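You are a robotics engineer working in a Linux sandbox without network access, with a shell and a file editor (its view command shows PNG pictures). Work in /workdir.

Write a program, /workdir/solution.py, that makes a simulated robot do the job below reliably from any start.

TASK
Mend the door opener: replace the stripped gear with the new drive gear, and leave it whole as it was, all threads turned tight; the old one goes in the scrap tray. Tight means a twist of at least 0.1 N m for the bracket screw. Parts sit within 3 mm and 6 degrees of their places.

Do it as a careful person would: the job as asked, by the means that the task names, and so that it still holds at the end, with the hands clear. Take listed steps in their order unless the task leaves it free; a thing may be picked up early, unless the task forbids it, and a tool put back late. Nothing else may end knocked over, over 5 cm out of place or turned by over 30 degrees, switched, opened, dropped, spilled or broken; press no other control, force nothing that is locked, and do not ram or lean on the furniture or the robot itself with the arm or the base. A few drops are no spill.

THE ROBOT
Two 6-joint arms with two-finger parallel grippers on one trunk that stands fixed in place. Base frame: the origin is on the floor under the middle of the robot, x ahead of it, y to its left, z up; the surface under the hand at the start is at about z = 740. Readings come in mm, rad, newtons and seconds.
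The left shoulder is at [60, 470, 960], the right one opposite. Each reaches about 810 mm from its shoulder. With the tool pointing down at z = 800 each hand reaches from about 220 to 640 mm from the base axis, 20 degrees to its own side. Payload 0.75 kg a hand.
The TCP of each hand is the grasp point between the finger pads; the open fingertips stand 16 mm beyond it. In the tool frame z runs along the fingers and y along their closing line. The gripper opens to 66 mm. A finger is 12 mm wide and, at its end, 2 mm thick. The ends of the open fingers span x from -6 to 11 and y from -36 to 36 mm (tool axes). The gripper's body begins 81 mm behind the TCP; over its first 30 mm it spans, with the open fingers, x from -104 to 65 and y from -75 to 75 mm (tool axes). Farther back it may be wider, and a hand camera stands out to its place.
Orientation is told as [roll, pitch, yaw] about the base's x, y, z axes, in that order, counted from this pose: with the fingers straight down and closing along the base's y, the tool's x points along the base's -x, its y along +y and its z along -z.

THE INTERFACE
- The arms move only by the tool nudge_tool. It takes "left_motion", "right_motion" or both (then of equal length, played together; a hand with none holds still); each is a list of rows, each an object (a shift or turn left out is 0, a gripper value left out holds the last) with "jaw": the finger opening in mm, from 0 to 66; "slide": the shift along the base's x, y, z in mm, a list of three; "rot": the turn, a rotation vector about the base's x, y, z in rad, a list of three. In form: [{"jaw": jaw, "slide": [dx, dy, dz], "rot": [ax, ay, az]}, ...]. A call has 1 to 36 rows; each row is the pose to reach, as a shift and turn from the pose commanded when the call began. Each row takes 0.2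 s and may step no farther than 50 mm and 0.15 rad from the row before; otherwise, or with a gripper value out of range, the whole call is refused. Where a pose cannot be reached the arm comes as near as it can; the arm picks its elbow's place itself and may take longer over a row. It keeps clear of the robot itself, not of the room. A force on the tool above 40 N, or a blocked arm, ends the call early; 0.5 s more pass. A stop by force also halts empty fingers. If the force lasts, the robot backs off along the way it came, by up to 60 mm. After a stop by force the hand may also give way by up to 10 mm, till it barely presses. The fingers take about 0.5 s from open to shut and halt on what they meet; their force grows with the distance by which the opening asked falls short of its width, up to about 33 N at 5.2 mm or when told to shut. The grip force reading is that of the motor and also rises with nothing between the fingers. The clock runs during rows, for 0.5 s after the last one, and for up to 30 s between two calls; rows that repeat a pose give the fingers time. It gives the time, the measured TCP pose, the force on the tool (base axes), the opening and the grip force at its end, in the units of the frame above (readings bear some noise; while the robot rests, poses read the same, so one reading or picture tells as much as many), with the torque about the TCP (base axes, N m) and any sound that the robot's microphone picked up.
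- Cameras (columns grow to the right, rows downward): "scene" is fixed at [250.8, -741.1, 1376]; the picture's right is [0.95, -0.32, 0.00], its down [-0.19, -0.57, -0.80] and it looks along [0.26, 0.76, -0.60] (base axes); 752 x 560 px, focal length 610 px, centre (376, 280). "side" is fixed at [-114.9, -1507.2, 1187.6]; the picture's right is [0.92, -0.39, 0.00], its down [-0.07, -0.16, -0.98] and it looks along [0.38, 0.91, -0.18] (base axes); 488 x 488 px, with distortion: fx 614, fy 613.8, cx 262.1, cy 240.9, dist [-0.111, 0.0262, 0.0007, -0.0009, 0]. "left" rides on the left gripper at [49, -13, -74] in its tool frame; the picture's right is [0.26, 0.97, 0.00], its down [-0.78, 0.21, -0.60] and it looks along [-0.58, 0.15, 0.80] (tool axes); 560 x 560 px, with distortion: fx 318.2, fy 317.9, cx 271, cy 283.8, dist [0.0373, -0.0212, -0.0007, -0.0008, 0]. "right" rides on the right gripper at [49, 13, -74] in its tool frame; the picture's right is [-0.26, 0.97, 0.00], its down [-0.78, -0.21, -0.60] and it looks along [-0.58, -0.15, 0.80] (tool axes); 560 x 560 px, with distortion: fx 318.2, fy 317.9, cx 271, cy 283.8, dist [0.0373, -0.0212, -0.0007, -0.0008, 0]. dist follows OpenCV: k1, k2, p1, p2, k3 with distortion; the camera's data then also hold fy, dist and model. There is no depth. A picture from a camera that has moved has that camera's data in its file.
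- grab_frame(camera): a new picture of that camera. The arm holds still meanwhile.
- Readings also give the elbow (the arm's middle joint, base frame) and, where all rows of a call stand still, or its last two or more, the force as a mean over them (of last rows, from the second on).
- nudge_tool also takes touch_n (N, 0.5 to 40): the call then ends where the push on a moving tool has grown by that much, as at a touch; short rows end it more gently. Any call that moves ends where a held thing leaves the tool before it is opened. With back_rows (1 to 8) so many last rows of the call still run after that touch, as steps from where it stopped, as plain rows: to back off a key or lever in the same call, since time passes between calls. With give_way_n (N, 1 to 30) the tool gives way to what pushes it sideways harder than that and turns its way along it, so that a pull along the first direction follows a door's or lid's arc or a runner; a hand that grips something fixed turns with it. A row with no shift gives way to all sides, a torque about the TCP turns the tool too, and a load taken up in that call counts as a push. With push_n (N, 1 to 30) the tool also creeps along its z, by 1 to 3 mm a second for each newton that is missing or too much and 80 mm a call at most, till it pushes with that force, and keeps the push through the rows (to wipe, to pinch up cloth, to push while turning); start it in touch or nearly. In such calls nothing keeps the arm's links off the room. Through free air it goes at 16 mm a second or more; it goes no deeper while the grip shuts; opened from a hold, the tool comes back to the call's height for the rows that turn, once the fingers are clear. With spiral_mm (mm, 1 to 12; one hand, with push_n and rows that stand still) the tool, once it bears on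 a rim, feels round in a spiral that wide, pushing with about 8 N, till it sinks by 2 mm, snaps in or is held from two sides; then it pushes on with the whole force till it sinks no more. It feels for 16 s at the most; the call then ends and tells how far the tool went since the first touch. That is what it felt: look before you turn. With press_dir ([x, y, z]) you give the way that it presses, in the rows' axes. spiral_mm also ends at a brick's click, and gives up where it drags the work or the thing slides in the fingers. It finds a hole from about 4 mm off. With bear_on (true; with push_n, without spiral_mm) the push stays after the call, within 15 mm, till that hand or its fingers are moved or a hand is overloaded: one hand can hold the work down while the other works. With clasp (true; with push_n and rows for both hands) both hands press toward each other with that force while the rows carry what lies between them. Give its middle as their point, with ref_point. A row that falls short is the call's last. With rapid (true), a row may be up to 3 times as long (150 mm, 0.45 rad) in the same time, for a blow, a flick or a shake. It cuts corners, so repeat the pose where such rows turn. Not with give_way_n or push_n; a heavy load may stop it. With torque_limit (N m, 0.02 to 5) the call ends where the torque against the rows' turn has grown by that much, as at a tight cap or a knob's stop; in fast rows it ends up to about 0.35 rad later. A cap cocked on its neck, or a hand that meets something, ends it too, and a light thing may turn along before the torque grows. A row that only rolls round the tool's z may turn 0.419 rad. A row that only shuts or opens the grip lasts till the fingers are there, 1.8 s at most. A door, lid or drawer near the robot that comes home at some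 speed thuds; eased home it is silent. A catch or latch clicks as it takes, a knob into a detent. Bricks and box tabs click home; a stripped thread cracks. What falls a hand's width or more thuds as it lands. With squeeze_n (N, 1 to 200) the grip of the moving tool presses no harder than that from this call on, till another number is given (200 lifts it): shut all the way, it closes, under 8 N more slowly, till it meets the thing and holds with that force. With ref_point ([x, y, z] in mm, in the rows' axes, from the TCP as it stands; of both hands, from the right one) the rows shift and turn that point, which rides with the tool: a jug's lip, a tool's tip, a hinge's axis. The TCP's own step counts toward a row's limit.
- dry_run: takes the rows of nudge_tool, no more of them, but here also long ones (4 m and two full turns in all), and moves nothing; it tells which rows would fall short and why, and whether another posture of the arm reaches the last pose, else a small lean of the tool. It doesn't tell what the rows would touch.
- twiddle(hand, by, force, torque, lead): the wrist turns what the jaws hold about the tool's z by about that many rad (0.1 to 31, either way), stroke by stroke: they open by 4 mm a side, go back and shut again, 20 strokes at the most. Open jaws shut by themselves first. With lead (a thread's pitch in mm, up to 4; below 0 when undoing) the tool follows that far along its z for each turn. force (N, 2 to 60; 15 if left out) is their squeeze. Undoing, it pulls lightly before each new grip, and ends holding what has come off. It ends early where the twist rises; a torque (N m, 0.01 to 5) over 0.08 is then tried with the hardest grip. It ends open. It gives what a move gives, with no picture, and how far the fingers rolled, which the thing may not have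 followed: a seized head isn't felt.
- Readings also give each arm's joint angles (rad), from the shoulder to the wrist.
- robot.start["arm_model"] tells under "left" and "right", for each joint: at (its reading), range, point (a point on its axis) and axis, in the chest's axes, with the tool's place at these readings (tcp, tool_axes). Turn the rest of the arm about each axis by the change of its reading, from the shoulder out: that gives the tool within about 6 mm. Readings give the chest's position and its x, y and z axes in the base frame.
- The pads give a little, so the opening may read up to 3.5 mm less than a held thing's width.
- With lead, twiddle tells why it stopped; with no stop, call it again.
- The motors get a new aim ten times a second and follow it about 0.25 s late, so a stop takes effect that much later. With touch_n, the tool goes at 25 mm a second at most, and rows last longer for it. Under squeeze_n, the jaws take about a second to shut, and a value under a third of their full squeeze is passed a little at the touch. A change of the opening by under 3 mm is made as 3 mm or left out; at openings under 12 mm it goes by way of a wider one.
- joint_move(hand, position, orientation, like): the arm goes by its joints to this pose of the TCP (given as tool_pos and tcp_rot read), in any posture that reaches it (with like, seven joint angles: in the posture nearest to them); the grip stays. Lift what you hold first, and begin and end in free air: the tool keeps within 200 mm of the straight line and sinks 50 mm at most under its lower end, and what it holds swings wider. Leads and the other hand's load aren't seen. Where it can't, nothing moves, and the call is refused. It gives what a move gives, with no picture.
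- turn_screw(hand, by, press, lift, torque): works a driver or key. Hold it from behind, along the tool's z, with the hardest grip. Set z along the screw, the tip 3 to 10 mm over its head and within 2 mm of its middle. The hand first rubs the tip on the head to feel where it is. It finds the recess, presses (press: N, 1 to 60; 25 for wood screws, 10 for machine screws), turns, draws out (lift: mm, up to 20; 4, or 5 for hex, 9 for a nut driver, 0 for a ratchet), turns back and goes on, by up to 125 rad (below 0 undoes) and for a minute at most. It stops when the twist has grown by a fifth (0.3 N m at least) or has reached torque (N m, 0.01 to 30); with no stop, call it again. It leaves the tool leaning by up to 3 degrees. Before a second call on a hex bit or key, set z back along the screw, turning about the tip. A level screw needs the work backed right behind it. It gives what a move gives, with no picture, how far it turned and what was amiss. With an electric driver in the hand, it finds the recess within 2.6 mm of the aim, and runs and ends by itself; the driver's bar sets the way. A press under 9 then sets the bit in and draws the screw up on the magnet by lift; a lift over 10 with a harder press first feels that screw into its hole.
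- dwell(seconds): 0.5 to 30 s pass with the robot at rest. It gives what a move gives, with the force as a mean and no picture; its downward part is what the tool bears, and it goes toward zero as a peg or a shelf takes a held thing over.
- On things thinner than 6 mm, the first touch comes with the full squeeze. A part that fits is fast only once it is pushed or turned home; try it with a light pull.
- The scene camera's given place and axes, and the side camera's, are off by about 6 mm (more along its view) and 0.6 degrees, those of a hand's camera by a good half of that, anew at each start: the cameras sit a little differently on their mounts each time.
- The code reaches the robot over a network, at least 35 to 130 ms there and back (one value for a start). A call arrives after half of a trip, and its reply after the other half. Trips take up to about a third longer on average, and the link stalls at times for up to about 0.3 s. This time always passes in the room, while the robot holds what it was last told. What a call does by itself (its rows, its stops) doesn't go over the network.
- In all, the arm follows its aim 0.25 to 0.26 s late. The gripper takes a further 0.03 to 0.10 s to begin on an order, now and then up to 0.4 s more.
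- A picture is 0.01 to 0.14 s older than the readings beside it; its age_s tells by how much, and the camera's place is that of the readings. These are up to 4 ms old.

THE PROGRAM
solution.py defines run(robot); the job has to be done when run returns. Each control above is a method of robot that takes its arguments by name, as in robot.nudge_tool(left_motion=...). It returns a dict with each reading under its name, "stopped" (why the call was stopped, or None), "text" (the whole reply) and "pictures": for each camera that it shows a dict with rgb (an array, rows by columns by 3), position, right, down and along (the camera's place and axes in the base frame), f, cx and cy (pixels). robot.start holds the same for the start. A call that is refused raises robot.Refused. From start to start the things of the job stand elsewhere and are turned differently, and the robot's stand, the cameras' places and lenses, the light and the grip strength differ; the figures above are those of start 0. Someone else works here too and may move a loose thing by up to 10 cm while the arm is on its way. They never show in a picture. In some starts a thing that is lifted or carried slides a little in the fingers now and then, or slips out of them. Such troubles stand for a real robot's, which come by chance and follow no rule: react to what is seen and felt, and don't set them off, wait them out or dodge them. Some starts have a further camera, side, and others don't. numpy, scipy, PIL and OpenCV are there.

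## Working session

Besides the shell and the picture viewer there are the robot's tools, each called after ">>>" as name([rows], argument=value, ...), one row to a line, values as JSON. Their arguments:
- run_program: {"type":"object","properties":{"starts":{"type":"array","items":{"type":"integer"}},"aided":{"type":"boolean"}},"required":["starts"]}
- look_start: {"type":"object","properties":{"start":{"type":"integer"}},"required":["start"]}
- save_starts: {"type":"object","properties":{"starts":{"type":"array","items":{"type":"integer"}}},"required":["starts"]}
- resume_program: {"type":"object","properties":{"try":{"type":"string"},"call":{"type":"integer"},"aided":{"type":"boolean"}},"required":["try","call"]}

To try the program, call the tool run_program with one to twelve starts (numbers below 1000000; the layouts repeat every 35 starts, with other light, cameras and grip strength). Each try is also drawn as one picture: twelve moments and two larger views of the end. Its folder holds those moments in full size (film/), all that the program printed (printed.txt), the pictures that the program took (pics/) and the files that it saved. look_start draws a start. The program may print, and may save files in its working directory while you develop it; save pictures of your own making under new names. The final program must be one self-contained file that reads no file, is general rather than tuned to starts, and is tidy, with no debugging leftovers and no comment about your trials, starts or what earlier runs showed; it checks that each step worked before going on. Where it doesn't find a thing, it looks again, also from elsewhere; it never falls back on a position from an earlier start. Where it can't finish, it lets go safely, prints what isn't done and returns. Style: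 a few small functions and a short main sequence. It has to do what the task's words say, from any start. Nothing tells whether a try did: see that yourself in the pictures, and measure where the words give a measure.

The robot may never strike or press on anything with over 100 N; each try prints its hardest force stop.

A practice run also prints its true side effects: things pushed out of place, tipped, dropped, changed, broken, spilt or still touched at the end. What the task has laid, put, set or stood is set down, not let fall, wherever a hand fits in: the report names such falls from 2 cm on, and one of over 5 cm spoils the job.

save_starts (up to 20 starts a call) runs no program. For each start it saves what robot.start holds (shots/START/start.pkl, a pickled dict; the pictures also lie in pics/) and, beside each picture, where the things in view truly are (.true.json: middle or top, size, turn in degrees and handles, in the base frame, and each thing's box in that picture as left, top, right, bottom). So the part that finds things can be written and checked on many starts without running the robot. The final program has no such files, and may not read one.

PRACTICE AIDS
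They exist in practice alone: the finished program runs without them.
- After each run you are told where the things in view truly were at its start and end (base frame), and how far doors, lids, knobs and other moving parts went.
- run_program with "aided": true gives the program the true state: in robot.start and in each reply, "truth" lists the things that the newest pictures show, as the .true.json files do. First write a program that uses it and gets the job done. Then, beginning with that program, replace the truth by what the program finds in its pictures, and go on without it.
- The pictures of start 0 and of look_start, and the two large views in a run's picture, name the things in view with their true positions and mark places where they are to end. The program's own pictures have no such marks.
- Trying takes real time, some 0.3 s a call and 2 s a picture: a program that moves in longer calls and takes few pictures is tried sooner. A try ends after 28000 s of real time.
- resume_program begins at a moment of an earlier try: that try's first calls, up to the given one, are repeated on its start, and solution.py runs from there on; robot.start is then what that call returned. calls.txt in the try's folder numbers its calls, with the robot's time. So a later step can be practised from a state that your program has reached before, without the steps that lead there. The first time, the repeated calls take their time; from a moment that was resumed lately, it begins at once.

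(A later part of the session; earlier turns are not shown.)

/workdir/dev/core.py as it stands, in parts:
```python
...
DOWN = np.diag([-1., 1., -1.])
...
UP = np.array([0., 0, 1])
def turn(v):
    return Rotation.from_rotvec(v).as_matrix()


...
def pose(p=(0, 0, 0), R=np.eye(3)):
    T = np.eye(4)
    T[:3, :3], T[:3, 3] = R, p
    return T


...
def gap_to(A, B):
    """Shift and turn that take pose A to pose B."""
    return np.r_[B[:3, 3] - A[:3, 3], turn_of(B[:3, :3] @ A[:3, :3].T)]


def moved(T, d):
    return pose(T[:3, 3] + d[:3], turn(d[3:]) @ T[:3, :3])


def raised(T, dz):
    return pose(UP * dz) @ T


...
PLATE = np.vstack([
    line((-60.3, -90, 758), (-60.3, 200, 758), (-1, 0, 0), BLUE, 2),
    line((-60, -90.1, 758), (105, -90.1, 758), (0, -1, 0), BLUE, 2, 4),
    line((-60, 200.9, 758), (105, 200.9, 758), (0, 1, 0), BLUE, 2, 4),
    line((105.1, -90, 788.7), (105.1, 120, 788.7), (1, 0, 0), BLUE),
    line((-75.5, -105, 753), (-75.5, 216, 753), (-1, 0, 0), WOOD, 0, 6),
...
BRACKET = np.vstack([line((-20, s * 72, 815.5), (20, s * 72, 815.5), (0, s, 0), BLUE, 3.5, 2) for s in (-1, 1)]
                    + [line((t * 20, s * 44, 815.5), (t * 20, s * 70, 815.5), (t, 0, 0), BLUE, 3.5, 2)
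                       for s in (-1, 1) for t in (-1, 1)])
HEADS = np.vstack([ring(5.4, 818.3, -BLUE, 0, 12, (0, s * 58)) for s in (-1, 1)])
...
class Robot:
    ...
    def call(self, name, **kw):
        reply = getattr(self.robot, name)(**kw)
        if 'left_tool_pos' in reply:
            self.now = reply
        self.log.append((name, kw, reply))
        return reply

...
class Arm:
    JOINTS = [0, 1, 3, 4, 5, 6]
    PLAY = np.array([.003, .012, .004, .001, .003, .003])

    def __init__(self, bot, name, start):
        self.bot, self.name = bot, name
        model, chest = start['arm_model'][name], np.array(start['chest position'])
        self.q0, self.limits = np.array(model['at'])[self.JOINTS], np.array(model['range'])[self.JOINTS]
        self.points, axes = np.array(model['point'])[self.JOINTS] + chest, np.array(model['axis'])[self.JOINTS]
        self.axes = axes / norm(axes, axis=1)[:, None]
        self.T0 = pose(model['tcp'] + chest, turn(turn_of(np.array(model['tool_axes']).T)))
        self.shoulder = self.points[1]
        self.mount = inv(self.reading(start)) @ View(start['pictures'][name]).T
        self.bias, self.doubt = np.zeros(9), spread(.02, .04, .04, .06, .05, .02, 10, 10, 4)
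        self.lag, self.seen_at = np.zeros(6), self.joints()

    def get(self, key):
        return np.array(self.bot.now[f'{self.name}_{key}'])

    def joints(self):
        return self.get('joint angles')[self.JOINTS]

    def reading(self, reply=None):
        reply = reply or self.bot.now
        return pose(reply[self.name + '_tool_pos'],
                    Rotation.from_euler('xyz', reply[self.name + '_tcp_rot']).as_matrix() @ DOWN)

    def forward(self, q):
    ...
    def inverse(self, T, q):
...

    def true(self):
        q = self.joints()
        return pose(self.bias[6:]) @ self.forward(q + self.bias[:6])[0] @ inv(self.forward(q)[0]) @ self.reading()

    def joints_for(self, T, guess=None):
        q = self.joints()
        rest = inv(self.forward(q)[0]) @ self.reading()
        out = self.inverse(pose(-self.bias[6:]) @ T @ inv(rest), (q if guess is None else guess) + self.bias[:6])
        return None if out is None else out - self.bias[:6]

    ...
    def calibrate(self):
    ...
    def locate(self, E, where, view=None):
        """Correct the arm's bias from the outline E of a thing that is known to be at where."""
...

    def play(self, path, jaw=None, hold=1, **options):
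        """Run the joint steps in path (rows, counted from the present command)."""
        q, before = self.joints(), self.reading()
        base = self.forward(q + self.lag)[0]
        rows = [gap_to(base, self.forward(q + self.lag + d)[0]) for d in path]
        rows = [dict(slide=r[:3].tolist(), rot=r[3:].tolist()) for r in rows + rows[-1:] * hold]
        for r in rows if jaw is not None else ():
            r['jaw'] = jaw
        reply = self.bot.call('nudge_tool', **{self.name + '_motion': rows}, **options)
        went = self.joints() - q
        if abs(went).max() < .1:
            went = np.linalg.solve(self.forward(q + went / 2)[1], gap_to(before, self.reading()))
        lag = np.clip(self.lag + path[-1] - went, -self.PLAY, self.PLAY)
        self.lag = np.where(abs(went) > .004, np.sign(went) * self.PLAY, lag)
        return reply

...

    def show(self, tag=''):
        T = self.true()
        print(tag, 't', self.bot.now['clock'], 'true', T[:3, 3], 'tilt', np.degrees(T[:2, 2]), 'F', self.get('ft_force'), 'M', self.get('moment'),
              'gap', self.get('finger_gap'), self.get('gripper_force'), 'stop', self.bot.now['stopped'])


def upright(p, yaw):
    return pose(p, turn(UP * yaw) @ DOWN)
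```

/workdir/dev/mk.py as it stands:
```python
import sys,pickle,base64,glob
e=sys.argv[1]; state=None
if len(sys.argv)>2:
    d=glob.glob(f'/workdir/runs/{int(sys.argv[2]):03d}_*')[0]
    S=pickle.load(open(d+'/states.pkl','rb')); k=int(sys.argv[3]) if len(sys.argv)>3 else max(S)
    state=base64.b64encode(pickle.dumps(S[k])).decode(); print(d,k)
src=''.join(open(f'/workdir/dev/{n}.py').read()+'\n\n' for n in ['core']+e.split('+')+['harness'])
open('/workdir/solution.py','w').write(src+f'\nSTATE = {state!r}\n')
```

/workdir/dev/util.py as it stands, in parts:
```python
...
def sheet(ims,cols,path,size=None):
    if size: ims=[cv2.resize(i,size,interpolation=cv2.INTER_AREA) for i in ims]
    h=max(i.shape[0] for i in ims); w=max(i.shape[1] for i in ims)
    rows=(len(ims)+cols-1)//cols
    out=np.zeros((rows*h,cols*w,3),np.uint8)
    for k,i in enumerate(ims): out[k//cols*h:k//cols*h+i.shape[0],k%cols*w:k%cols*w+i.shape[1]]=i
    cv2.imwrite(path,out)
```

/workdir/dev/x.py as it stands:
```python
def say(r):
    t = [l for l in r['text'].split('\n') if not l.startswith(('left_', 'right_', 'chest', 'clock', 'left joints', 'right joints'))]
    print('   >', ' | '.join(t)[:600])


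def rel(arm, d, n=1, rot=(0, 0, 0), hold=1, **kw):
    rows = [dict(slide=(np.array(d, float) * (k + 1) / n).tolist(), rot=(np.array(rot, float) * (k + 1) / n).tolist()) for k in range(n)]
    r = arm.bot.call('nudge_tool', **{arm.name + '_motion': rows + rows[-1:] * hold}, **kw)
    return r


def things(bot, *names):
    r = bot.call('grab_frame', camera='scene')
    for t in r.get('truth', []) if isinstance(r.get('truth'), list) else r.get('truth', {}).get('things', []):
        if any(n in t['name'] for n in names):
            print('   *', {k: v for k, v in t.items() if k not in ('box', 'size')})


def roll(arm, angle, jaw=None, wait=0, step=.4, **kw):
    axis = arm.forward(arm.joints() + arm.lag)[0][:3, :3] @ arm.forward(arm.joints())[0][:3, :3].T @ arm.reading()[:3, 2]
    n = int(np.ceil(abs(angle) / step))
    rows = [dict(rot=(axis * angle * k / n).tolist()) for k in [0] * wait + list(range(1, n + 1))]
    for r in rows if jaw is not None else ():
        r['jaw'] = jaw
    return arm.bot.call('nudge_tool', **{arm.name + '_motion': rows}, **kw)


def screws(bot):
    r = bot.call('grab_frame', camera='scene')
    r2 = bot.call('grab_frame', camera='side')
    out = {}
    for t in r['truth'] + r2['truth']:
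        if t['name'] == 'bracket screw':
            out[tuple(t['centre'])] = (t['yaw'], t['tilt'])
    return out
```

View /workdir/dev/a.png

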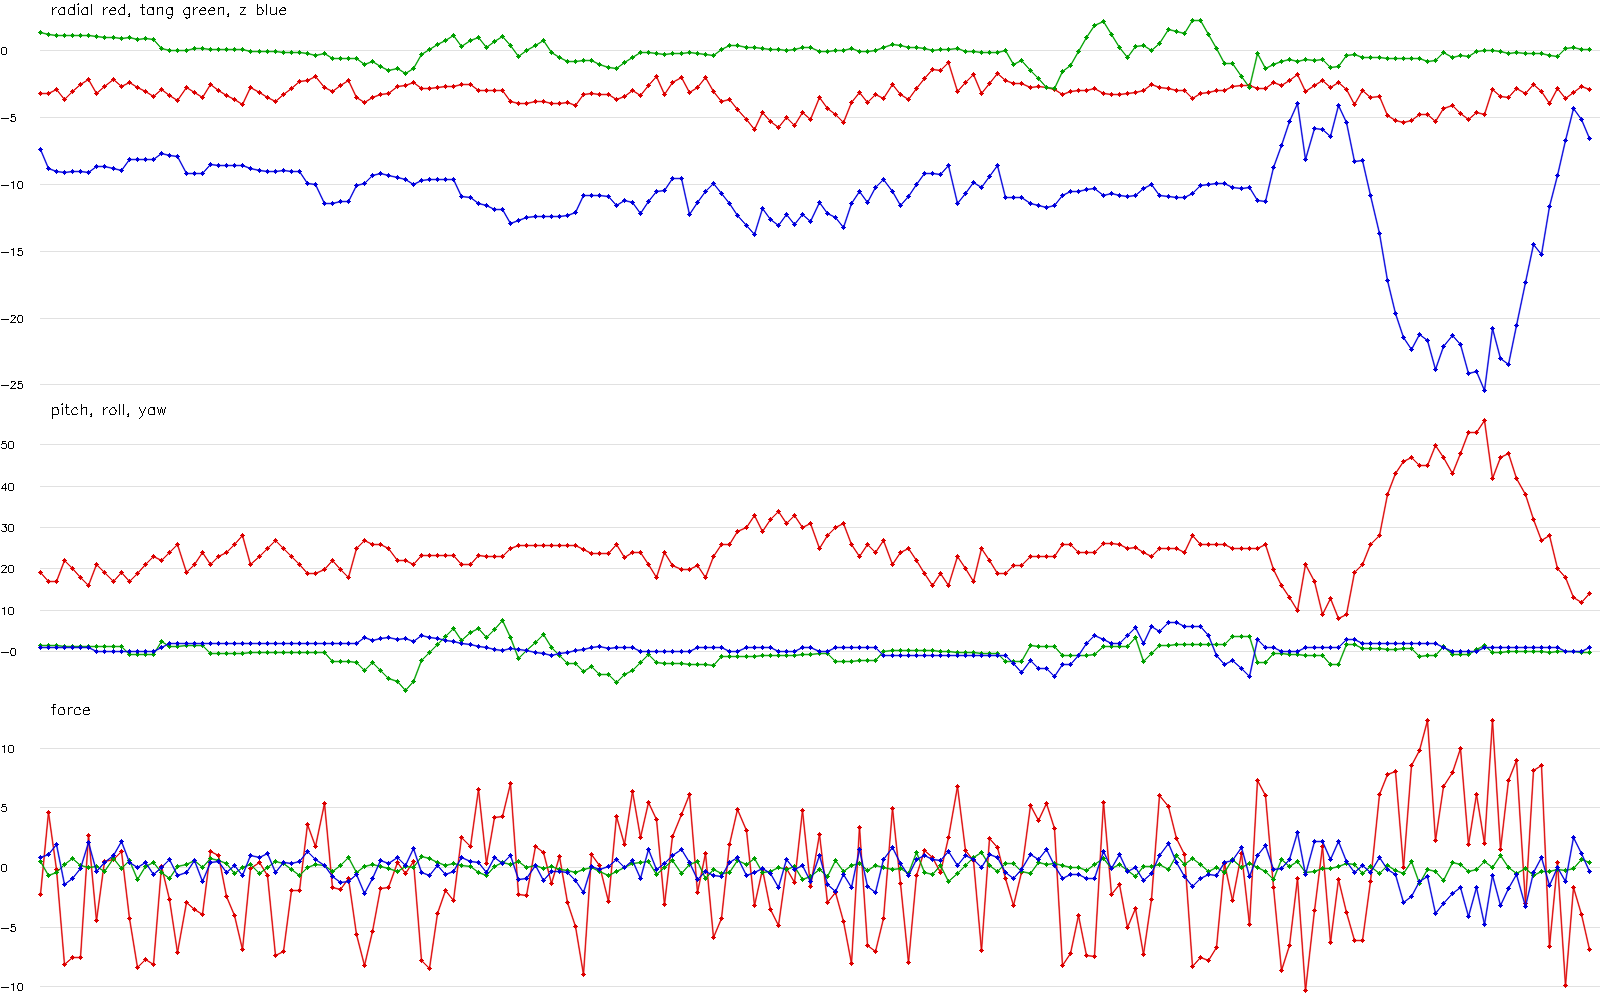

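```bash
cd /workdir/dev; python3 - <<'E'
s=open('core.py').read()
i=s.index('    def play(self'); j=s.index('    def show(self')
new='''    def motors_at(self, A, guess):
        """The joint readings that go with the tool reading A."""
        rest = inv(self.forward(self.joints())[0]) @ self.reading()
        return self.inverse(A @ inv(rest), guess)

    def reading_at(self, q):
        return self.forward(q)[0] @ inv(self.forward(self.joints())[0]) @ self.reading()

    def sync(self):
        """Make the commanded pose known again."""
        self.aim = self.reading_at(self.joints() - self.sag)
        self.bot.call('joint_move', hand=self.name, position=self.aim[:3, 3].tolist(),
                      orientation=Rotation.from_matrix(self.aim[:3, :3] @ DOWN).as_euler('xyz').tolist(),
                      like=np.insert(self.joints(), 2, 0).tolist())

    def send(self, steps, jaw=None, **options):
        rows = [dict(slide=d[:3].tolist(), rot=d[3:].tolist(), **({} if jaw is None else {'jaw': jaw})) for d in steps]
        reply = self.bot.call('nudge_tool', **{self.name + '_motion': rows}, **options)
        known = not reply['stopped'] and 'push_n' not in options
        self.aim = moved(self.aim, steps[-1]) if known else self.reading_at(self.joints() - self.sag)
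        return reply

    def solve(self, T, q, shoulder=None):
        """Joint readings for the true pose T; with the shoulder given, the lean gives way."""
        goal = self.joints_for(T, q)
        if goal is None:
            raise RuntimeError('out of reach')
        if shoulder is not None:
            goal[1] = shoulder
            for _ in range(4):
                weight = np.array([1, 1, 1, 30, 30, 30.])
                J = np.delete(self.forward(goal + self.bias[:6])[1], 1, 1) * weight[:, None]
                goal += np.insert(np.linalg.lstsq(J, gap_to(self.true(goal), T) * weight, rcond=None)[0], 1, 0)
        return goal

    def go(self, T, speed=25., stiff=False, free=True, **options):
        """Move straight to the true pose T, leading each joint by its sag and friction."""
        q, now = self.joints(), self.true()
        d = gap_to(now, T)
        n = int(max(1, np.ceil(norm(d[:3]) / speed), np.ceil(norm(d[3:]) / .11)))
        share = np.arange(1, n + 1) / n
        if n > 1:
            share = np.r_[share[:-1], 1 - .3 / n, 1 - .08 / n, 1]
        steps, last, way = [], q, np.zeros(6)
        for s in share:
            goal = self.solve(moved(now, d * s), last, q[1] if stiff else None)
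            way = np.clip(way + (goal - last) / .004, -1, 1)
            steps.append(gap_to(self.aim, self.reading_at(goal - self.sag + self.BAND * way)))
            last = goal
        if n > 1:
            steps.insert(0, steps[0] * .5)
        reply = self.send(steps + steps[-1:], **options)
        if free and not reply['stopped']:
            off = self.joints() - self.motors_at(self.aim, self.joints())
            slid = (abs(way) == 1) & ((self.joints() - q) * way > .005)
            seen = np.where(slid, off + self.BAND * way, np.clip(self.sag, off - self.BAND, off + self.BAND))
            self.sag = self.sag + .5 * (seen - self.sag)
            print('      go', n, 'err', gap_to(self.true(), T)[:3], 'dq', np.round((self.joints() - last) * 1e3), 'way', way, 'sag', np.round(self.sag * 1e3))
        return reply

    def settle(self, T, tolerance=.7, tries=5):
        for k in range(tries):
            d = gap_to(self.true(), T)
            if norm(d[:3] * [1, 1, .6]) < tolerance and norm(d[3:]) < .025:
                break
            self.go(T, stiff=abs(self.solve(T, self.joints())[1] - self.joints()[1]) < .015)

    def roll(self, angle, wait=0, **options):
        n = int(np.ceil(abs(angle) / .4))
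        return self.send([np.r_[0, 0, 0, self.aim[:3, 2] * angle * k / n] for k in [0] * wait + list(range(1, n + 1))], **options)

    def jaw(self, gap, rows=2, **options):
        return self.send([np.zeros(6)] * rows, gap, **options)

'''
s=s[:i]+new+s[j:]
s=s.replace("PLAY = np.array([.003, .012, .004, .001, .003, .003])","BAND = np.array([.003, .015, .003, .002, .002, .002])")
s=s.replace("        self.lag, self.seen_at = np.zeros(6), self.joints()\n","        self.sag, self.seen_at = np.array([0, .018, .006, 0, 0, 0]), self.joints()\n        self.aim = self.reading_at(self.joints() - self.sag)\n")
s=s.replace('''    def true(self):
        q = self.joints()
        return pose(self.bias[6:]) @ self.forward(q + self.bias[:6])[0] @ inv(self.forward(q)[0]) @ self.reading()''','''    def true(self, q=None):
        rest = inv(self.forward(self.joints())[0]) @ self.reading()
        return pose(self.bias[6:]) @ self.forward((self.joints() if q is None else q) + self.bias[:6])[0] @ rest''')
open('core.py','w').write(s)
s=open('x.py').read()
i=s.index('def rel('); j=s.index('def things')
s=s[:i]+'''def rel(arm, d, n=1, rot=(0, 0, 0), hold=1, **kw):
    rows = [np.r_[d, rot] * (k + 1.) / n for k in range(n)]
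    return arm.send(rows + rows[-1:] * hold, **kw)


'''+s[j:]
i=s.index('def roll('); j=s.index('def screws')
s=s[:i]+'''def seen(arm, *names):
    r = arm.bot.call('grab_frame', camera=arm.name)
    print('   *', [(t['name'][:12], t.get('centre'), t['yaw'], t.get('tilt')) for t in r['truth'] if any(n in t['name'] for n in names)])


def reach(arm, T, E, W, up=30):
    arm.go(raised(T, up)); arm.locate(E, W); arm.settle(raised(T, up), 1, 2)
    arm.go(T, speed=8); arm.settle(T, 1, 3)


'''+s[j:]
open('x.py','w').write(s)
E
cat > e11.py <<'E'
def main(bot, L, R):
    c = np.array([400., -40, 0]); W = pose(c)
    E = np.vstack([PLATE, BRACKET, HEADS])
    L.sync(); R.sync()
    L.go(upright([280, 330, 1030], 0))
    R.go(upright(c + [-20, 0, 980], 0))
    R.calibrate()
    R.locate(E, W)
    for z, P, low in ((863, (320, -60, 0), 761.5), (850, (320, -170, 0), 765.5)):
        R.jaw(40)
        reach(R, upright(c + [0, 0, z], .9), E, W); R.show()
        R.jaw(0, 3, squeeze_n=15)
        say(R.go(upright(c + [0, 0, 900], .9), speed=6, free=False))
        P = np.array([305, P[1], 0.])
        R.go(upright(P + [0, 0, 900], .9)); R.go(upright(P + [0, 0, low + 15], .9))
        R.go(upright(P + [0, 0, low - 2], .9), speed=4, free=False); R.show()
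        R.jaw(40); R.go(upright(P + [0, 0, 900], .9)); seen(R, 'cap', 'spro')
    R.jaw(20, squeeze_n=200)
    reach(R, upright(c + [0, -58, 833], .9), E, W); R.show()
    bot.mark('at screw')
    for k in range(4):
        r = R.roll(2.8 - R.joints()[5], jaw=18, wait=2); R.show('open ')
        R.jaw(0, 3); R.show('shut ')
        r = R.roll(-2.8 - R.joints()[5]); R.show('turn '); say(r)
        seen(R, 'bracket screw')
E
python3 mk.py x+e11
```

```text
(no output)
```

>>> run_program(starts=[5], aided=true)

```text
start 5: the program ran to its end; ended at 106 s after 61 calls; force stops 0; side effects: opn screw1 is still touched; picture: runs/013_start5/film.png
truly, at the start (base frame, mm): new drive gear middle [399.0, 272.0, 755.0], turned -113.0 degrees; bearing bracket middle [400.0, -40.0, 818.0], turned -90.0 degrees; chain sprocket middle [400.0, -40.0, 833.0], turned -90.0 degrees; bracket screw middle [400.0, 18.0, 811.0], turned -90.0 degrees; bracket screw middle [400.0, -98.0, 811.0], turned -90.0 degrees; shaft cap middle [400.0, -40.0, 851.0], turned -90.0 degrees; stripped gear middle [400.0, -40.0, 789.0], turned -90.0 degrees; scrap tray inside top [538.0, -281.0, 744.0], turned -7.0 degrees; cross screwdriver middle [424.0, -335.0, 848.0], turned -105.0 degrees; screw block middle [418.0, -272.0, 775.0], turned -87.0 degrees; scrap tray middle [538.0, -281.0, 754.0], turned -97.0 degrees
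truly, at the end (base frame, mm): new drive gear middle [399.0, 272.0, 755.0], turned -113.0 degrees; bearing bracket middle [400.0, -40.0, 818.0], turned -90.0 degrees; chain sprocket middle [400.0, -40.0, 833.0], turned -92.0 degrees; bracket screw middle [400.0, 18.0, 811.0], turned -89.0 degrees; bracket screw middle [400.0, -98.0, 814.0], turned -130.0 degrees; shaft cap middle [305.0, -61.0, 748.0], turned -91.0 degrees; stripped gear middle [400.0, -40.0, 789.0], turned -90.0 degrees; scrap tray inside top [538.0, -281.0, 744.0], turned -7.0 degrees; screw block middle [418.0, -272.0, 775.0], turned -87.0 degrees; cross screwdriver middle [424.0, -335.0, 848.0], turned -105.0 degrees; scrap tray middle [538.0, -281.0, 754.0], turned -97.0 degrees; leaflet middle [774.0, -42.0, 873.0], turned -91.0 degrees
0.01  1.   -1.  ] sag [-2. 18.  8.  1.  1. -2.]
  locate right d [ 0.28 -0.03  0.03] [-0.04 -0.07  0.09] good 0.86 sd [0.19 0.15 0.28]
      go 1 err [ 0.05 -0.16 -1.59] dq [ 1.  0. -6. -1.  8.  2.] way [-0.13  0.   -1.   -0.06  1.    0.87] sag [-2. 18.  5.  1.  5. -2.]
      go 4 err [-0.31 -0.4  -0.09] dq [ 0.  1. -1. -0.  1.  3.] way [-0.1   1.    1.    0.08 -1.   -0.33] sag [-2. 19.  3.  1.  6. -1.]
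 t 70.4 true [400.31 -97.6  833.09] tilt [ 0.08 -0.08] F [0.5 0.6 2.2] M [-0.09  0.2  -0.01] gap 20.0 0.0 stop None
## call 45 at screw
open  t 73.1 true [ 402.14 -100.61  832.19] tilt [ 0.18 -0.22] F [-4.4 -5.7  6.4] M [ 0.09 -0.07  0.09] gap 17.2 0.0 stop None
shut  t 74.5 true [399.67 -99.2  832.22] tilt [-0.07 -0.25] F [-4.3 -6.2  7. ] M [0.1  0.05 0.09] gap 9.5 25.7 stop None
turn  t 77.9 true [399.29 -97.63 832.7 ] tilt [-0.01 -0.23] F [-2.9 -3.2  9.1] M [-0.14  0.03  0.  ] gap 9.6 26.0 stop None
   > 
   * [('bracket scre', [400.0, 18.0, 811.0], -90.0, 0), ('bracket scre', [400.0, -98.0, 812.0], -137.0, 0)]
open  t 82.0 true [397.4  -97.31 832.15] tilt [-0.25 -0.35] F [-2.  -1.4  2.4] M [-0.06  0.02 -0.01] gap 17.4 0.0 stop None
shut  t 83.7 true [400.1  -97.7  832.29] tilt [ 0.11 -0.07] F [-2.2 -3.5  7.2] M [-0.12  0.08  0.03] gap 9.8 26.3 stop None
turn  t 87.1 true [400.1  -97.59 833.  ] tilt [ 0.07 -0.03] F [-4.  -3.9  8.3] M [ 0.   -0.11  0.03] gap 9.8 25.9 stop None
   > 
   * [('bracket scre', [400.0, 18.0, 811.0], -90.0, 0), ('bracket scre', [400.0, -98.0, 813.0], 103.0, 0)]
open  t 91.4 true [ 400.34 -100.09  832.  ] tilt [ 0.04 -0.1 ] F [-1.8 -2.1  9. ] M [0.01 0.21 0.02] gap 17.9 0.9 stop None
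shut  t 92.8 true [399.37 -99.2  832.  ] tilt [ 0.  -0.1] F [-4.3 -5.3  6.1] M [ 0.   -0.05  0.09] gap 9.8 26.1 stop None
turn  t 96.4 true [398.68 -98.1  832.66] tilt [-0.33 -0.38] F [-4.1 -4.5 10.7] M [-0.09  0.06 -0.05] gap 9.8 25.7 stop None
   > 
   * [('bracket scre', [400.0, 18.0, 811.0], -90.0, 0), ('bracket scre', [400.0, -98.0, 813.0], 34.0, 0)]
open  t 100.6 true [398.21 -97.82 832.14] tilt [-0.21 -0.43] F [-3.9 -4.2  9.8] M [-0.05  0.13  0.07] gap 17.9 0.3 stop None
shut  t 102.0 true [399.99 -97.81 832.41] tilt [ 0.01 -0.22] F [-2.3 -3.7  7. ] M [ 0.    0.13 -0.01] gap 9.6 25.6 stop None
turn  t 105.4 true [399.84 -97.74 832.9 ] tilt [-0.03 -0.08] F [-1.2 -1.8 11.1] M [-0.12  0.    0.01] gap 9.6 26.0 stop None
   > 
   * [('bracket scre', [400.0, 18.0, 811.0], -89.0, 0), ('bracket scre', [400.0, -98.0, 814.0], -130.0, 0)]
## call 61 end
```

```bash
cd /workdir; cat $(ls -d runs/* | tail -1)/printed.txt
```

```text
      go 11 err [ 0.5 -0.6 -5.7] dq [ -0. -17.  -5.  -1.   3.   2.] way [-1.   -1.    1.    0.31  1.   -1.  ] sag [-0. 10.  4.  0.  0.  1.]
      go 6 err [0.1 0.9 3.1] dq [-1. -3. 17. -0. -7. -6.] way [ 1.    1.   -1.    0.53  1.    1.  ] sag [-0. 17. 13.  0. -4. -2.]
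calibrate right [-3.1   2.21  7.28 -0.    0.    0.  ] 0.9776105758028053
  locate right d [ 3.07 -8.3   0.06] [-1.72  1.8  -1.8 ] good 0.88 sd [0.63 0.53 0.32]
      go 9 err [-1.96  1.03  1.49] dq [-4.  6. -7. -0.  5. -1.] way [-1.    1.    1.   -0.33 -1.   -1.  ] sag [-2. 20.  9.  0. -2. -2.]
  locate right d [-0.02  1.41  0.17] [-0.05  0.2   0.03] good 0.84 sd [0.26 0.24 0.28]
      go 1 err [1.03 0.11 0.93] dq [2. 0. 4. 0. 1. 6.] way [ 0.69  0.   -1.   -0.27  1.   -0.04] sag [-2. 20. 10.  0. -1. -1.]
      go 1 err [ 0.72 -0.98  0.55] dq [  1.   6. -12.  -0.   9.  -2.] way [-0.36 -1.    1.    0.06 -1.   -1.  ] sag [-2. 24.  4.  0.  4. -2.]
      go 4 err [1.61 0.14 1.43] dq [ 2. -3. 10. -2. -5.  5.] way [-0.52  1.    1.   -0.05 -1.    0.46] sag [-1. 22. 10. -0. -0.  1.]
      go 1 err [ 2.02 -0.18  1.32] dq [ 3.  0.  5.  1. -3. -2.] way [-0.76  0.   -1.    0.6   0.3  -1.  ] sag [-0. 22. 12. -0. -0. -2.]
      go 1 err [ 1.29 -0.37  0.76] dq [ 3.  0.  5.  1. -2. -2.] way [-0.67  0.   -1.   -0.32  0.19  1.  ] sag [ 0. 22. 13. -0. -0. -2.]
      go 1 err [ 0.61 -0.48  0.46] dq [-0.  0.  1.  1. -3.  1.] way [-0.49  0.   -0.65 -0.25  0.27 -0.18] sag [ 0. 22. 14. -0. -2. -2.]
 t 20.3 true [399.39 -39.52 862.54] tilt [0.15 0.29] F [ 1.8  1.6 -0.2] M [-0.12  0.09 -0.02] gap 40.0 0.0 stop None
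   > heard: pop
      go 4 err [-1.3  -3.15 -3.53] dq [  1.   3. -16.  -1.   4.  -0.] way [ 1.   -1.    1.   -0.02 -1.    1.  ] sag [ 1. 22.  8. -0. -1. -2.]
      go 6 err [-0.52 -0.62 -2.22] dq [ 2. -4. -1. -2.  3.  2.] way [-0.4   1.    1.    0.41 -1.   -0.04] sag [ 1. 21.  6. -1.  3. -2.]
 t 32.2 true [305.38 -59.88 762.17] tilt [0.19 0.06] F [-3.1 -3.9  9.4] M [-0.1   0.07 -0.04] gap 22.4 14.9 stop None
      go 6 err [-1.71  1.31 -1.18] dq [-6. -4.  2.  4.  1. -4.] way [-1.   -1.   -1.   -0.41  1.   -0.54] sag [-2. 20.  6. -0.  3. -2.]
   * [('chain sprock', [400.0, -40.0, 833.0], -90.0, 0), ('shaft cap', [305.0, -61.0, 748.0], -91.0, 0)]
      go 4 err [0.98 0.56 1.22] dq [ 1. -5. 12.  2. -8. -0.] way [-1.    1.   -1.   -0.48  1.   -1.  ] sag [-1. 18. 11. -0.  0. -3.]
  locate right d [ 0.19  0.15 -0.2 ] [-0.    0.06 -0.06] good 0.88 sd [0.2  0.17 0.23]
      go 1 err [-0.1  -0.37 -1.85] dq [-0.  0. -6.  0.  5. -2.] way [ 0.02  0.   -1.   -0.53  0.55  0.49] sag [-1. 18.  9.  0.  1. -4.]
      go 1 err [-0.19 -0.36 -1.05] dq [-1.  0. -4.  2.  2. -2.] way [ 0.13  0.    1.   -0.54 -1.    0.59] sag [-1. 18.  8.  1.  1. -4.]
      go 4 err [1.37 1.93 3.21] dq [ 1.  2.  9. -3. -0.  5.] way [ 0.16  1.    1.   -0.54 -1.    0.37] sag [-1. 20. 10.  1.  2. -2.]
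      go 1 err [-0.42 -1.22 -4.44] dq [  1.   0. -15.   0.  12.   6.] way [-0.28  0.   -1.    0.94  0.91 -1.  ] sag [-1. 20.  5.  0.  5. -0.]
      go 1 err [-0.83 -1.91 -1.47] dq [ 1.  0. -7. -0. -1.  0.] way [-0.23  0.    1.    0.1  -1.   -1.  ] sag [-1. 20.  1.  0.  5.  0.]
      go 1 err [ 0.26 -0.34 -0.23] dq [ 1.  0.  1. -0.  1.  1.] way [-0.26  0.    1.    0.05  0.74 -0.37] sag [-1. 20.  1.  0.  5.  0.]
 t 46.9 true [399.74 -39.66 850.23] tilt [-0.11 -0.08] F [-0.7 -1.6 -0.1] M [ 0.13 -0.16  0.05] gap 40.4 0.0 stop None
   > stopped in row 7 (right hand): the held thing left the tool; the commanded pose is now the measured one
      go 7 err [-0.71  1.46 -3.4 ] dq [ -3. -10.   4.  -0.   4.  -6.] way [-1.   -1.    1.    0.02 -1.   -1.  ] sag [-4. 15.  1.  1.  8. -4.]
      go 5 err [ 0.85 -0.4   0.43] dq [ 2. -1.  2.  2. -5.  5.] way [ 1.    1.    1.   -0.65 -1.    1.  ] sag [-3. 15.  3.  1.  5.  0.]
 t 59.3 true [ 303.43 -170.5   762.01] tilt [-0.25 -0.26] F [-1.3 -1.9  2.3] M [-0.11  0.18 -0.06] gap 0.0 3.4 stop None
      go 6 err [ 0.36 -0.42 -0.17] dq [ 0.  2. -5.  2. 10. -6.] way [-0.56 -1.   -1.   -0.21  1.   -0.32] sag [-3. 16. -0.  1.  9. -1.]
   * [('chain sprock', [400.0, -40.0, 833.0], -93.0, 0), ('shaft cap', [305.0, -61.0, 748.0], -91.0, 0)]
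      go 6 err [1.69 1.07 5.71] dq [ -0.   4.  13.   1. -17.  -2.] way [-1.    1.   -1.    0.01  1.   -1.  ] sag [-2. 18.  8.  1.  1. -2.]
  locate right d [ 0.28 -0.03  0.03] [-0.04 -0.07  0.09] good 0.86 sd [0.19 0.15 0.28]
      go 1 err [ 0.05 -0.16 -1.59] dq [ 1.  0. -6. -1.  8.  2.] way [-0.13  0.   -1.   -0.06  1.    0.87] sag [-2. 18.  5.  1.  5. -2.]
      go 4 err [-0.31 -0.4  -0.09] dq [ 0.  1. -1. -0.  1.  3.] way [-0.1   1.    1.    0.08 -1.   -0.33] sag [-2. 19.  3.  1.  6. -1.]
 t 70.4 true [400.31 -97.6  833.09] tilt [ 0.08 -0.08] F [0.5 0.6 2.2] M [-0.09  0.2  -0.01] gap 20.0 0.0 stop None
## call 45 at screw
open  t 73.1 true [ 402.14 -100.61  832.19] tilt [ 0.18 -0.22] F [-4.4 -5.7  6.4] M [ 0.09 -0.07  0.09] gap 17.2 0.0 stop None
shut  t 74.5 true [399.67 -99.2  832.22] tilt [-0.07 -0.25] F [-4.3 -6.2  7. ] M [0.1  0.05 0.09] gap 9.5 25.7 stop None
turn  t 77.9 true [399.29 -97.63 832.7 ] tilt [-0.01 -0.23] F [-2.9 -3.2  9.1] M [-0.14  0.03  0.  ] gap 9.6 26.0 stop None
   > 
   * [('bracket scre', [400.0, 18.0, 811.0], -90.0, 0), ('bracket scre', [400.0, -98.0, 812.0], -137.0, 0)]
open  t 82.0 true [397.4  -97.31 832.15] tilt [-0.25 -0.35] F [-2.  -1.4  2.4] M [-0.06  0.02 -0.01] gap 17.4 0.0 stop None
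shut  t 83.7 true [400.1  -97.7  832.29] tilt [ 0.11 -0.07] F [-2.2 -3.5  7.2] M [-0.12  0.08  0.03] gap 9.8 26.3 stop None
turn  t 87.1 true [400.1  -97.59 833.  ] tilt [ 0.07 -0.03] F [-4.  -3.9  8.3] M [ 0.   -0.11  0.03] gap 9.8 25.9 stop None
   > 
   * [('bracket scre', [400.0, 18.0, 811.0], -90.0, 0), ('bracket scre', [400.0, -98.0, 813.0], 103.0, 0)]
open  t 91.4 true [ 400.34 -100.09  832.  ] tilt [ 0.04 -0.1 ] F [-1.8 -2.1  9. ] M [0.01 0.21 0.02] gap 17.9 0.9 stop None
shut  t 92.8 true [399.37 -99.2  832.  ] tilt [ 0.  -0.1] F [-4.3 -5.3  6.1] M [ 0.   -0.05  0.09] gap 9.8 26.1 stop None
turn  t 96.4 true [398.68 -98.1  832.66] tilt [-0.33 -0.38] F [-4.1 -4.5 10.7] M [-0.09  0.06 -0.05] gap 9.8 25.7 stop None
   > 
   * [('bracket scre', [400.0, 18.0, 811.0], -90.0, 0), ('bracket scre', [400.0, -98.0, 813.0], 34.0, 0)]
open  t 100.6 true [398.21 -97.82 832.14] tilt [-0.21 -0.43] F [-3.9 -4.2  9.8] M [-0.05  0.13  0.07] gap 17.9 0.3 stop None
shut  t 102.0 true [399.99 -97.81 832.41] tilt [ 0.01 -0.22] F [-2.3 -3.7  7. ] M [ 0.    0.13 -0.01] gap 9.6 25.6 stop None
turn  t 105.4 true [399.84 -97.74 832.9 ] tilt [-0.03 -0.08] F [-1.2 -1.8 11.1] M [-0.12  0.    0.01] gap 9.6 26.0 stop None
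   > 
   * [('bracket scre', [400.0, 18.0, 811.0], -89.0, 0), ('bracket scre', [400.0, -98.0, 814.0], -130.0, 0)]
## call 61 end
```

```bash
cd /workdir/dev; sed -i "s/self.sag = self.sag + .5 \* (seen - self.sag)/self.sag = self.sag + .3 * (seen - self.sag)/; /print('      go'/d" core.py; cat > e12.py <<'E'
def main(bot, L, R):
    for k in range(12):
        r = R.roll(2.8 - R.joints()[5], jaw=22, wait=2); a = R.true()[:3, 3]
        R.jaw(0, 3)
        r = R.roll(-2.8 - R.joints()[5]); print(a, end=' '); R.show('turn '); bot.mark()
        seen(R, 'bracket screw')
E
python3 mk.py x+e12 13
```

```text
/workdir/runs/013_start5 61
```

>>> resume_program(try="013_start5", call=61, aided=true)

```text
start 5: the program ran to its end; ended at 203 s after 48 calls; force stops 0; side effects: opn screw1 is still touched; picture: runs/014_start5/film.png
truly, at the start (base frame, mm): new drive gear middle [399.0, 272.0, 755.0], turned -113.0 degrees; bearing bracket middle [400.0, -40.0, 818.0], turned -90.0 degrees; chain sprocket middle [400.0, -40.0, 833.0], turned -90.0 degrees; bracket screw middle [400.0, 18.0, 811.0], turned -90.0 degrees; bracket screw middle [400.0, -98.0, 811.0], turned -90.0 degrees; shaft cap middle [400.0, -40.0, 851.0], turned -90.0 degrees; stripped gear middle [400.0, -40.0, 789.0], turned -90.0 degrees; scrap tray inside top [538.0, -281.0, 744.0], turned -7.0 degrees; cross screwdriver middle [424.0, -335.0, 848.0], turned -105.0 degrees; screw block middle [418.0, -272.0, 775.0], turned -87.0 degrees; scrap tray middle [538.0, -281.0, 754.0], turned -97.0 degrees
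truly, at the end (base frame, mm): new drive gear middle [399.0, 272.0, 755.0], turned -113.0 degrees; bearing bracket middle [400.0, -40.0, 818.0], turned -89.0 degrees; chain sprocket middle [400.0, -40.0, 833.0], turned -93.0 degrees; bracket screw middle [400.0, 18.0, 811.0], turned -88.0 degrees; bracket screw middle [400.0, -98.0, 817.0], turned -38.0 degrees; shaft cap middle [305.0, -61.0, 748.0], turned -91.0 degrees; stripped gear middle [400.0, -40.0, 789.0], turned -90.0 degrees; scrap tray inside top [538.0, -281.0, 744.0], turned -7.0 degrees; screw block middle [418.0, -272.0, 775.0], turned -87.0 degrees; cross screwdriver middle [424.0, -335.0, 848.0], turned -105.0 degrees; scrap tray middle [538.0, -281.0, 754.0], turned -97.0 degrees; leaflet middle [774.0, -42.0, 873.0], turned -91.0 degrees
ped in row 6 (right hand): the held thing left the tool; the commanded pose is now the measured one
## call 80 
   * [('bracket scre', [400.0, 18.0, 811.0], -88.0, 0), ('bracket scre', [400.0, -98.0, 815.0], 15.0, 0)]
[385.56 -85.95 837.78] turn  t 154.6 true [390.32 -93.01 837.27] tilt [-0.8   0.44] F [-2.7 -2.2 -0.5] M [ 0.19 -0.09  0.  ] gap 0.0 20.5 stop stopped in row 6 (right hand): the held thing left the tool; the commanded pose is now the measured one
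## call 84 
   * [('bracket scre', [400.0, 18.0, 811.0], -88.0, 0), ('bracket scre', [400.0, -98.0, 815.0], 26.0, 0)]
[387.26 -85.03 837.29] turn  t 160.1 true [391.62 -92.92 836.91] tilt [-0.48  0.72] F [2.6 1.7 0.5] M [-0.01  0.03 -0.03] gap 0.0 20.7 stop stopped in row 6 (right hand): the held thing left the tool; the commanded pose is now the measured one
## call 88 
   * [('bracket scre', [400.0, 18.0, 811.0], -88.0, 0), ('bracket scre', [400.0, -98.0, 815.0], 80.0, 0)]
[389.11 -85.21 836.49] turn  t 165.8 true [392.19 -93.79 836.71] tilt [-0.51  0.94] F [ 0.  -1.6 -0.1] M [-0.04  0.04 -0.02] gap 0.0 19.8 stop stopped in row 6 (right hand): the held thing left the tool; the commanded pose is now the measured one
## call 92 
   * [('bracket scre', [400.0, 18.0, 811.0], -88.0, 0), ('bracket scre', [400.0, -98.0, 816.0], 117.0, 0)]
[391.59 -88.13 836.31] turn  t 173.0 true [392.73 -93.39 837.77] tilt [-0.44  0.96] F [-0.2  0.2  0.6] M [ 0.07  0.02 -0.01] gap 0.0 20.0 stop stopped in row 6 (right hand): the held thing left the tool; the commanded pose is now the measured one
## call 96 
   * [('bracket scre', [400.0, 18.0, 811.0], -88.0, 0), ('bracket scre', [400.0, -98.0, 816.0], 175.0, 0)]
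[391.85 -93.07 836.28] turn  t 184.8 true [398.49 -98.09 838.55] tilt [0.27 1.24] F [ 3.1 -0.4  4.2] M [-0.08  0.01  0.02] gap 9.1 26.0 stop None
## call 100 
   * [('bracket scre', [400.0, 18.0, 811.0], -88.0, 0), ('bracket scre', [400.0, -98.0, 816.0], 47.0, 0)]
[394.13 -87.8  839.88] turn  t 194.0 true [ 400.97 -104.75  837.55] tilt [-0.07  0.78] F [ 2.9 -3.7  6.5] M [-0.18  0.15 -0.01] gap 0.0 20.2 stop None
## call 104 
   * [('bracket scre', [400.0, 18.0, 811.0], -88.0, 0), ('bracket scre', [400.0, -98.0, 816.0], 101.0, 0)]
[394.07 -88.22 839.69] turn  t 202.9 true [ 399.15 -105.05  838.07] tilt [-0.06  0.64] F [-2.4 -7.9  1.2] M [-0.14  0.18 -0.01] gap 0.0 17.8 stop None
## call 108 
   * [('bracket scre', [400.0, 18.0, 811.0], -88.0, 0), ('bracket scre', [400.0, -98.0, 817.0], -38.0, 0)]
## call 109 end
```

```bash
cd /workdir; head -18 runs/014_start5/printed.txt; python3 - <<'E'
import cv2,glob,sys,pickle
sys.path.insert(0,'dev'); from util import sheet
fs=sorted(glob.glob('runs/014_start5/pics/*right.png'))
sheet([cv2.imread(f)[130:370,160:400] for f in fs[:8]],4,'dev/a.png',(400,400))
E
```

```text
[395.4  -98.79 832.34] turn  t 114.4 true [397.61 -98.69 832.79] tilt [-0.39 -0.63] F [-5.9 -6.3 13.3] M [-0.08  0.03 -0.04] gap 9.6 26.0 stop None
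## call 64 
   * [('bracket scre', [400.0, 18.0, 811.0], -89.0, 0), ('bracket scre', [400.0, -98.0, 815.0], -173.0, 0)]
[391.59 -87.34 832.09] turn  t 123.3 true [391.94 -91.44 832.33] tilt [-0.58  0.18] F [1.8 2.3 0.1] M [-0.2   0.12  0.  ] gap 0.0 18.6 stop stopped in row 6 (right hand): the held thing left the tool; the commanded pose is now the measured one
## call 68 
   * [('bracket scre', [400.0, 18.0, 811.0], -89.0, 0), ('bracket scre', [400.0, -98.0, 815.0], -93.0, 0)]
[391.35 -86.74 832.99] turn  t 128.8 true [390.89 -91.85 832.56] tilt [-0.72  0.23] F [0.  1.2 0.4] M [-0.06  0.12 -0.02] gap 0.0 18.2 stop stopped in row 6 (right hand): the held thing left the tool; the commanded pose is now the measured one
## call 72 
   * [('bracket scre', [400.0, 18.0, 811.0], -89.0, 0), ('bracket scre', [400.0, -98.0, 815.0], -42.0, 0)]
[365.27 -86.26 833.01] turn  t 136.3 true [390.15 -90.91 834.05] tilt [-0.28  0.87] F [2.1 3.2 0.4] M [-0.1   0.08 -0.03] gap 0.0 20.4 stop None
## call 76 
   * [('bracket scre', [400.0, 18.0, 811.0], -89.0, 0), ('bracket scre', [400.0, -98.0, 815.0], -58.0, 0)]
[387.   -85.52 836.12] turn  t 148.6 true [390.09 -92.14 835.47] tilt [-0.82  0.21] F [-2.5 -3.9  0.2] M [ 0.16 -0.13 -0.02] gap 0.0 18.3 stop stopped in row 6 (right hand): the held thing left the tool; the commanded pose is now the measured one
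## call 80 
   * [('bracket scre', [400.0, 18.0, 811.0], -88.0, 0), ('bracket scre', [400.0, -98.0, 815.0], 15.0, 0)]
[385.56 -85.95 837.78] turn  t 154.6 true [390.32 -93.01 837.27] tilt [-0.8   0.44] F [-2.7 -2.2 -0.5] M [ 0.19 -0.09  0.  ] gap 0.0 20.5 stop stopped in row 6 (right hand): the held thing left the tool; the commanded pose is now the measured one
## call 84 
   * [('bracket scre', [400.0, 18.0, 811.0], -88.0, 0), ('bracket scre', [400.0, -98.0, 815.0], 26.0, 0)]
```

View /workdir/dev/a.png

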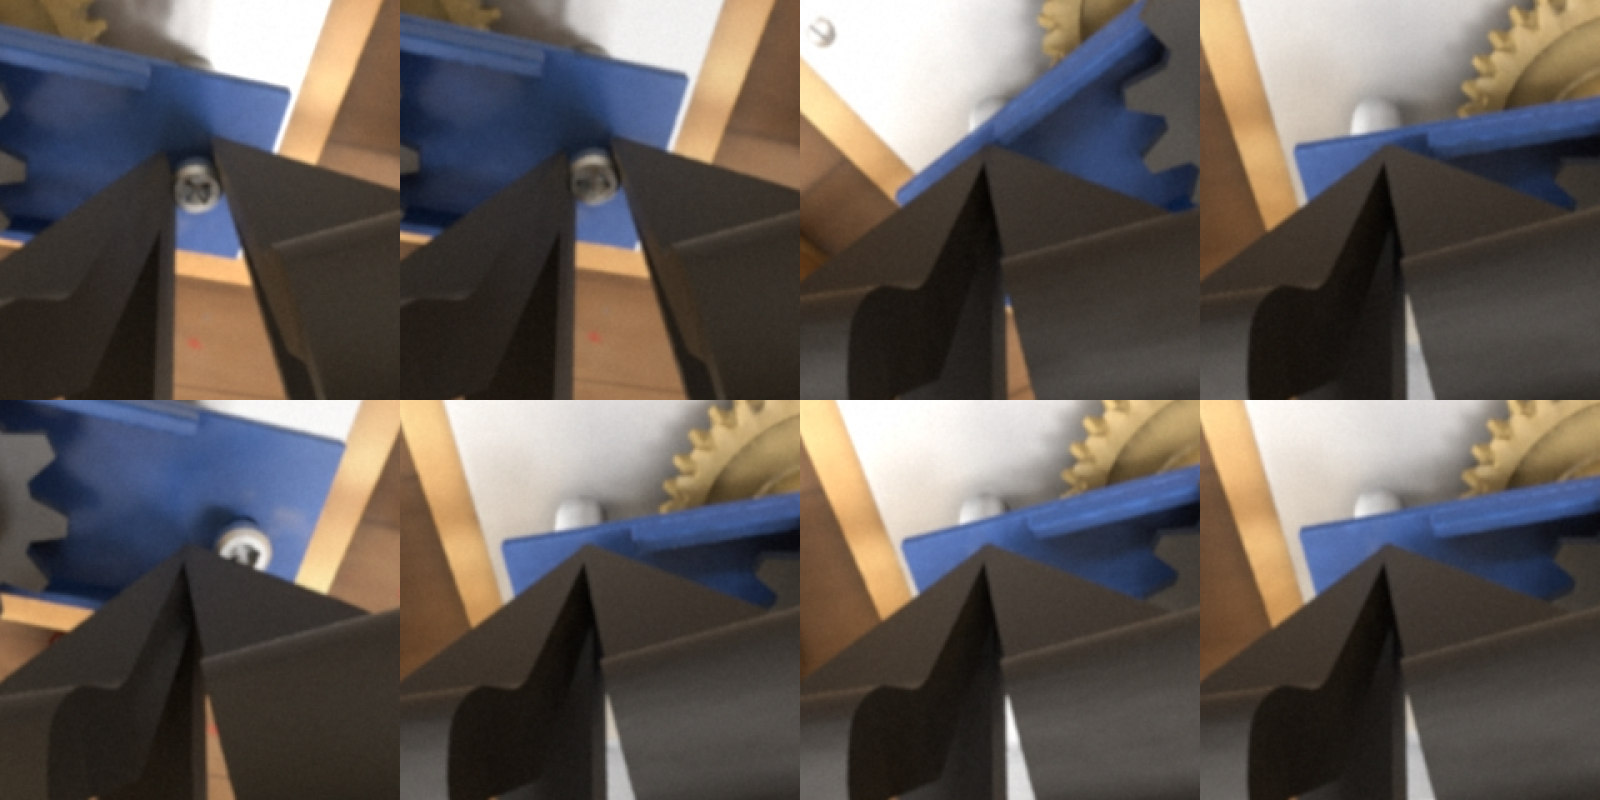

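```bash
cd /workdir/dev; cat >> x.py <<'E'


def spun(T, angle):
    return T @ pose(R=turn(UP * angle))


def stroke(arm, c, z, way, **kw):
    """way -1 undoes"""
    def at(h):
        x = arm.true()[:3, 0]
        return upright(c + [0, 0, h], np.arctan2(-x[1], -x[0]))
    arm.jaw(21, 1)
    arm.go(at(z + 9), free=False)
    arm.roll(-way * 2.8 - arm.joints()[5]); a = arm.true()[:3, 3] - c
    arm.go(at(z), speed=5, free=False); b = arm.true()[:3, 3] - c; f = arm.get('ft_force')
    r = arm.roll(way * 2.8 - arm.joints()[5], wait=3, jaw=0, **kw)
    print(a, b, f, arm.true()[:3, 3] - c, arm.get('ft_force'), 'M', arm.get('moment')[2], 'gap', arm.get('finger_gap'), r['stopped'], end=' ')
    say(r)
E
sed -i "s/    print('   >', ' | '.join(t)\[:600\])/    print('   >' * bool(t), ' | '.join(t)[:600])/" x.py
cat > e12.py <<'E'
def main(bot, L, R):
    c = np.array([400., -98, 0])
    for k in range(12):
        stroke(R, c, 832.5, -1)
        seen(R, 'bracket screw'); bot.mark()
E
python3 mk.py x+e12 13
```

```text
/workdir/runs/013_start5 61
```

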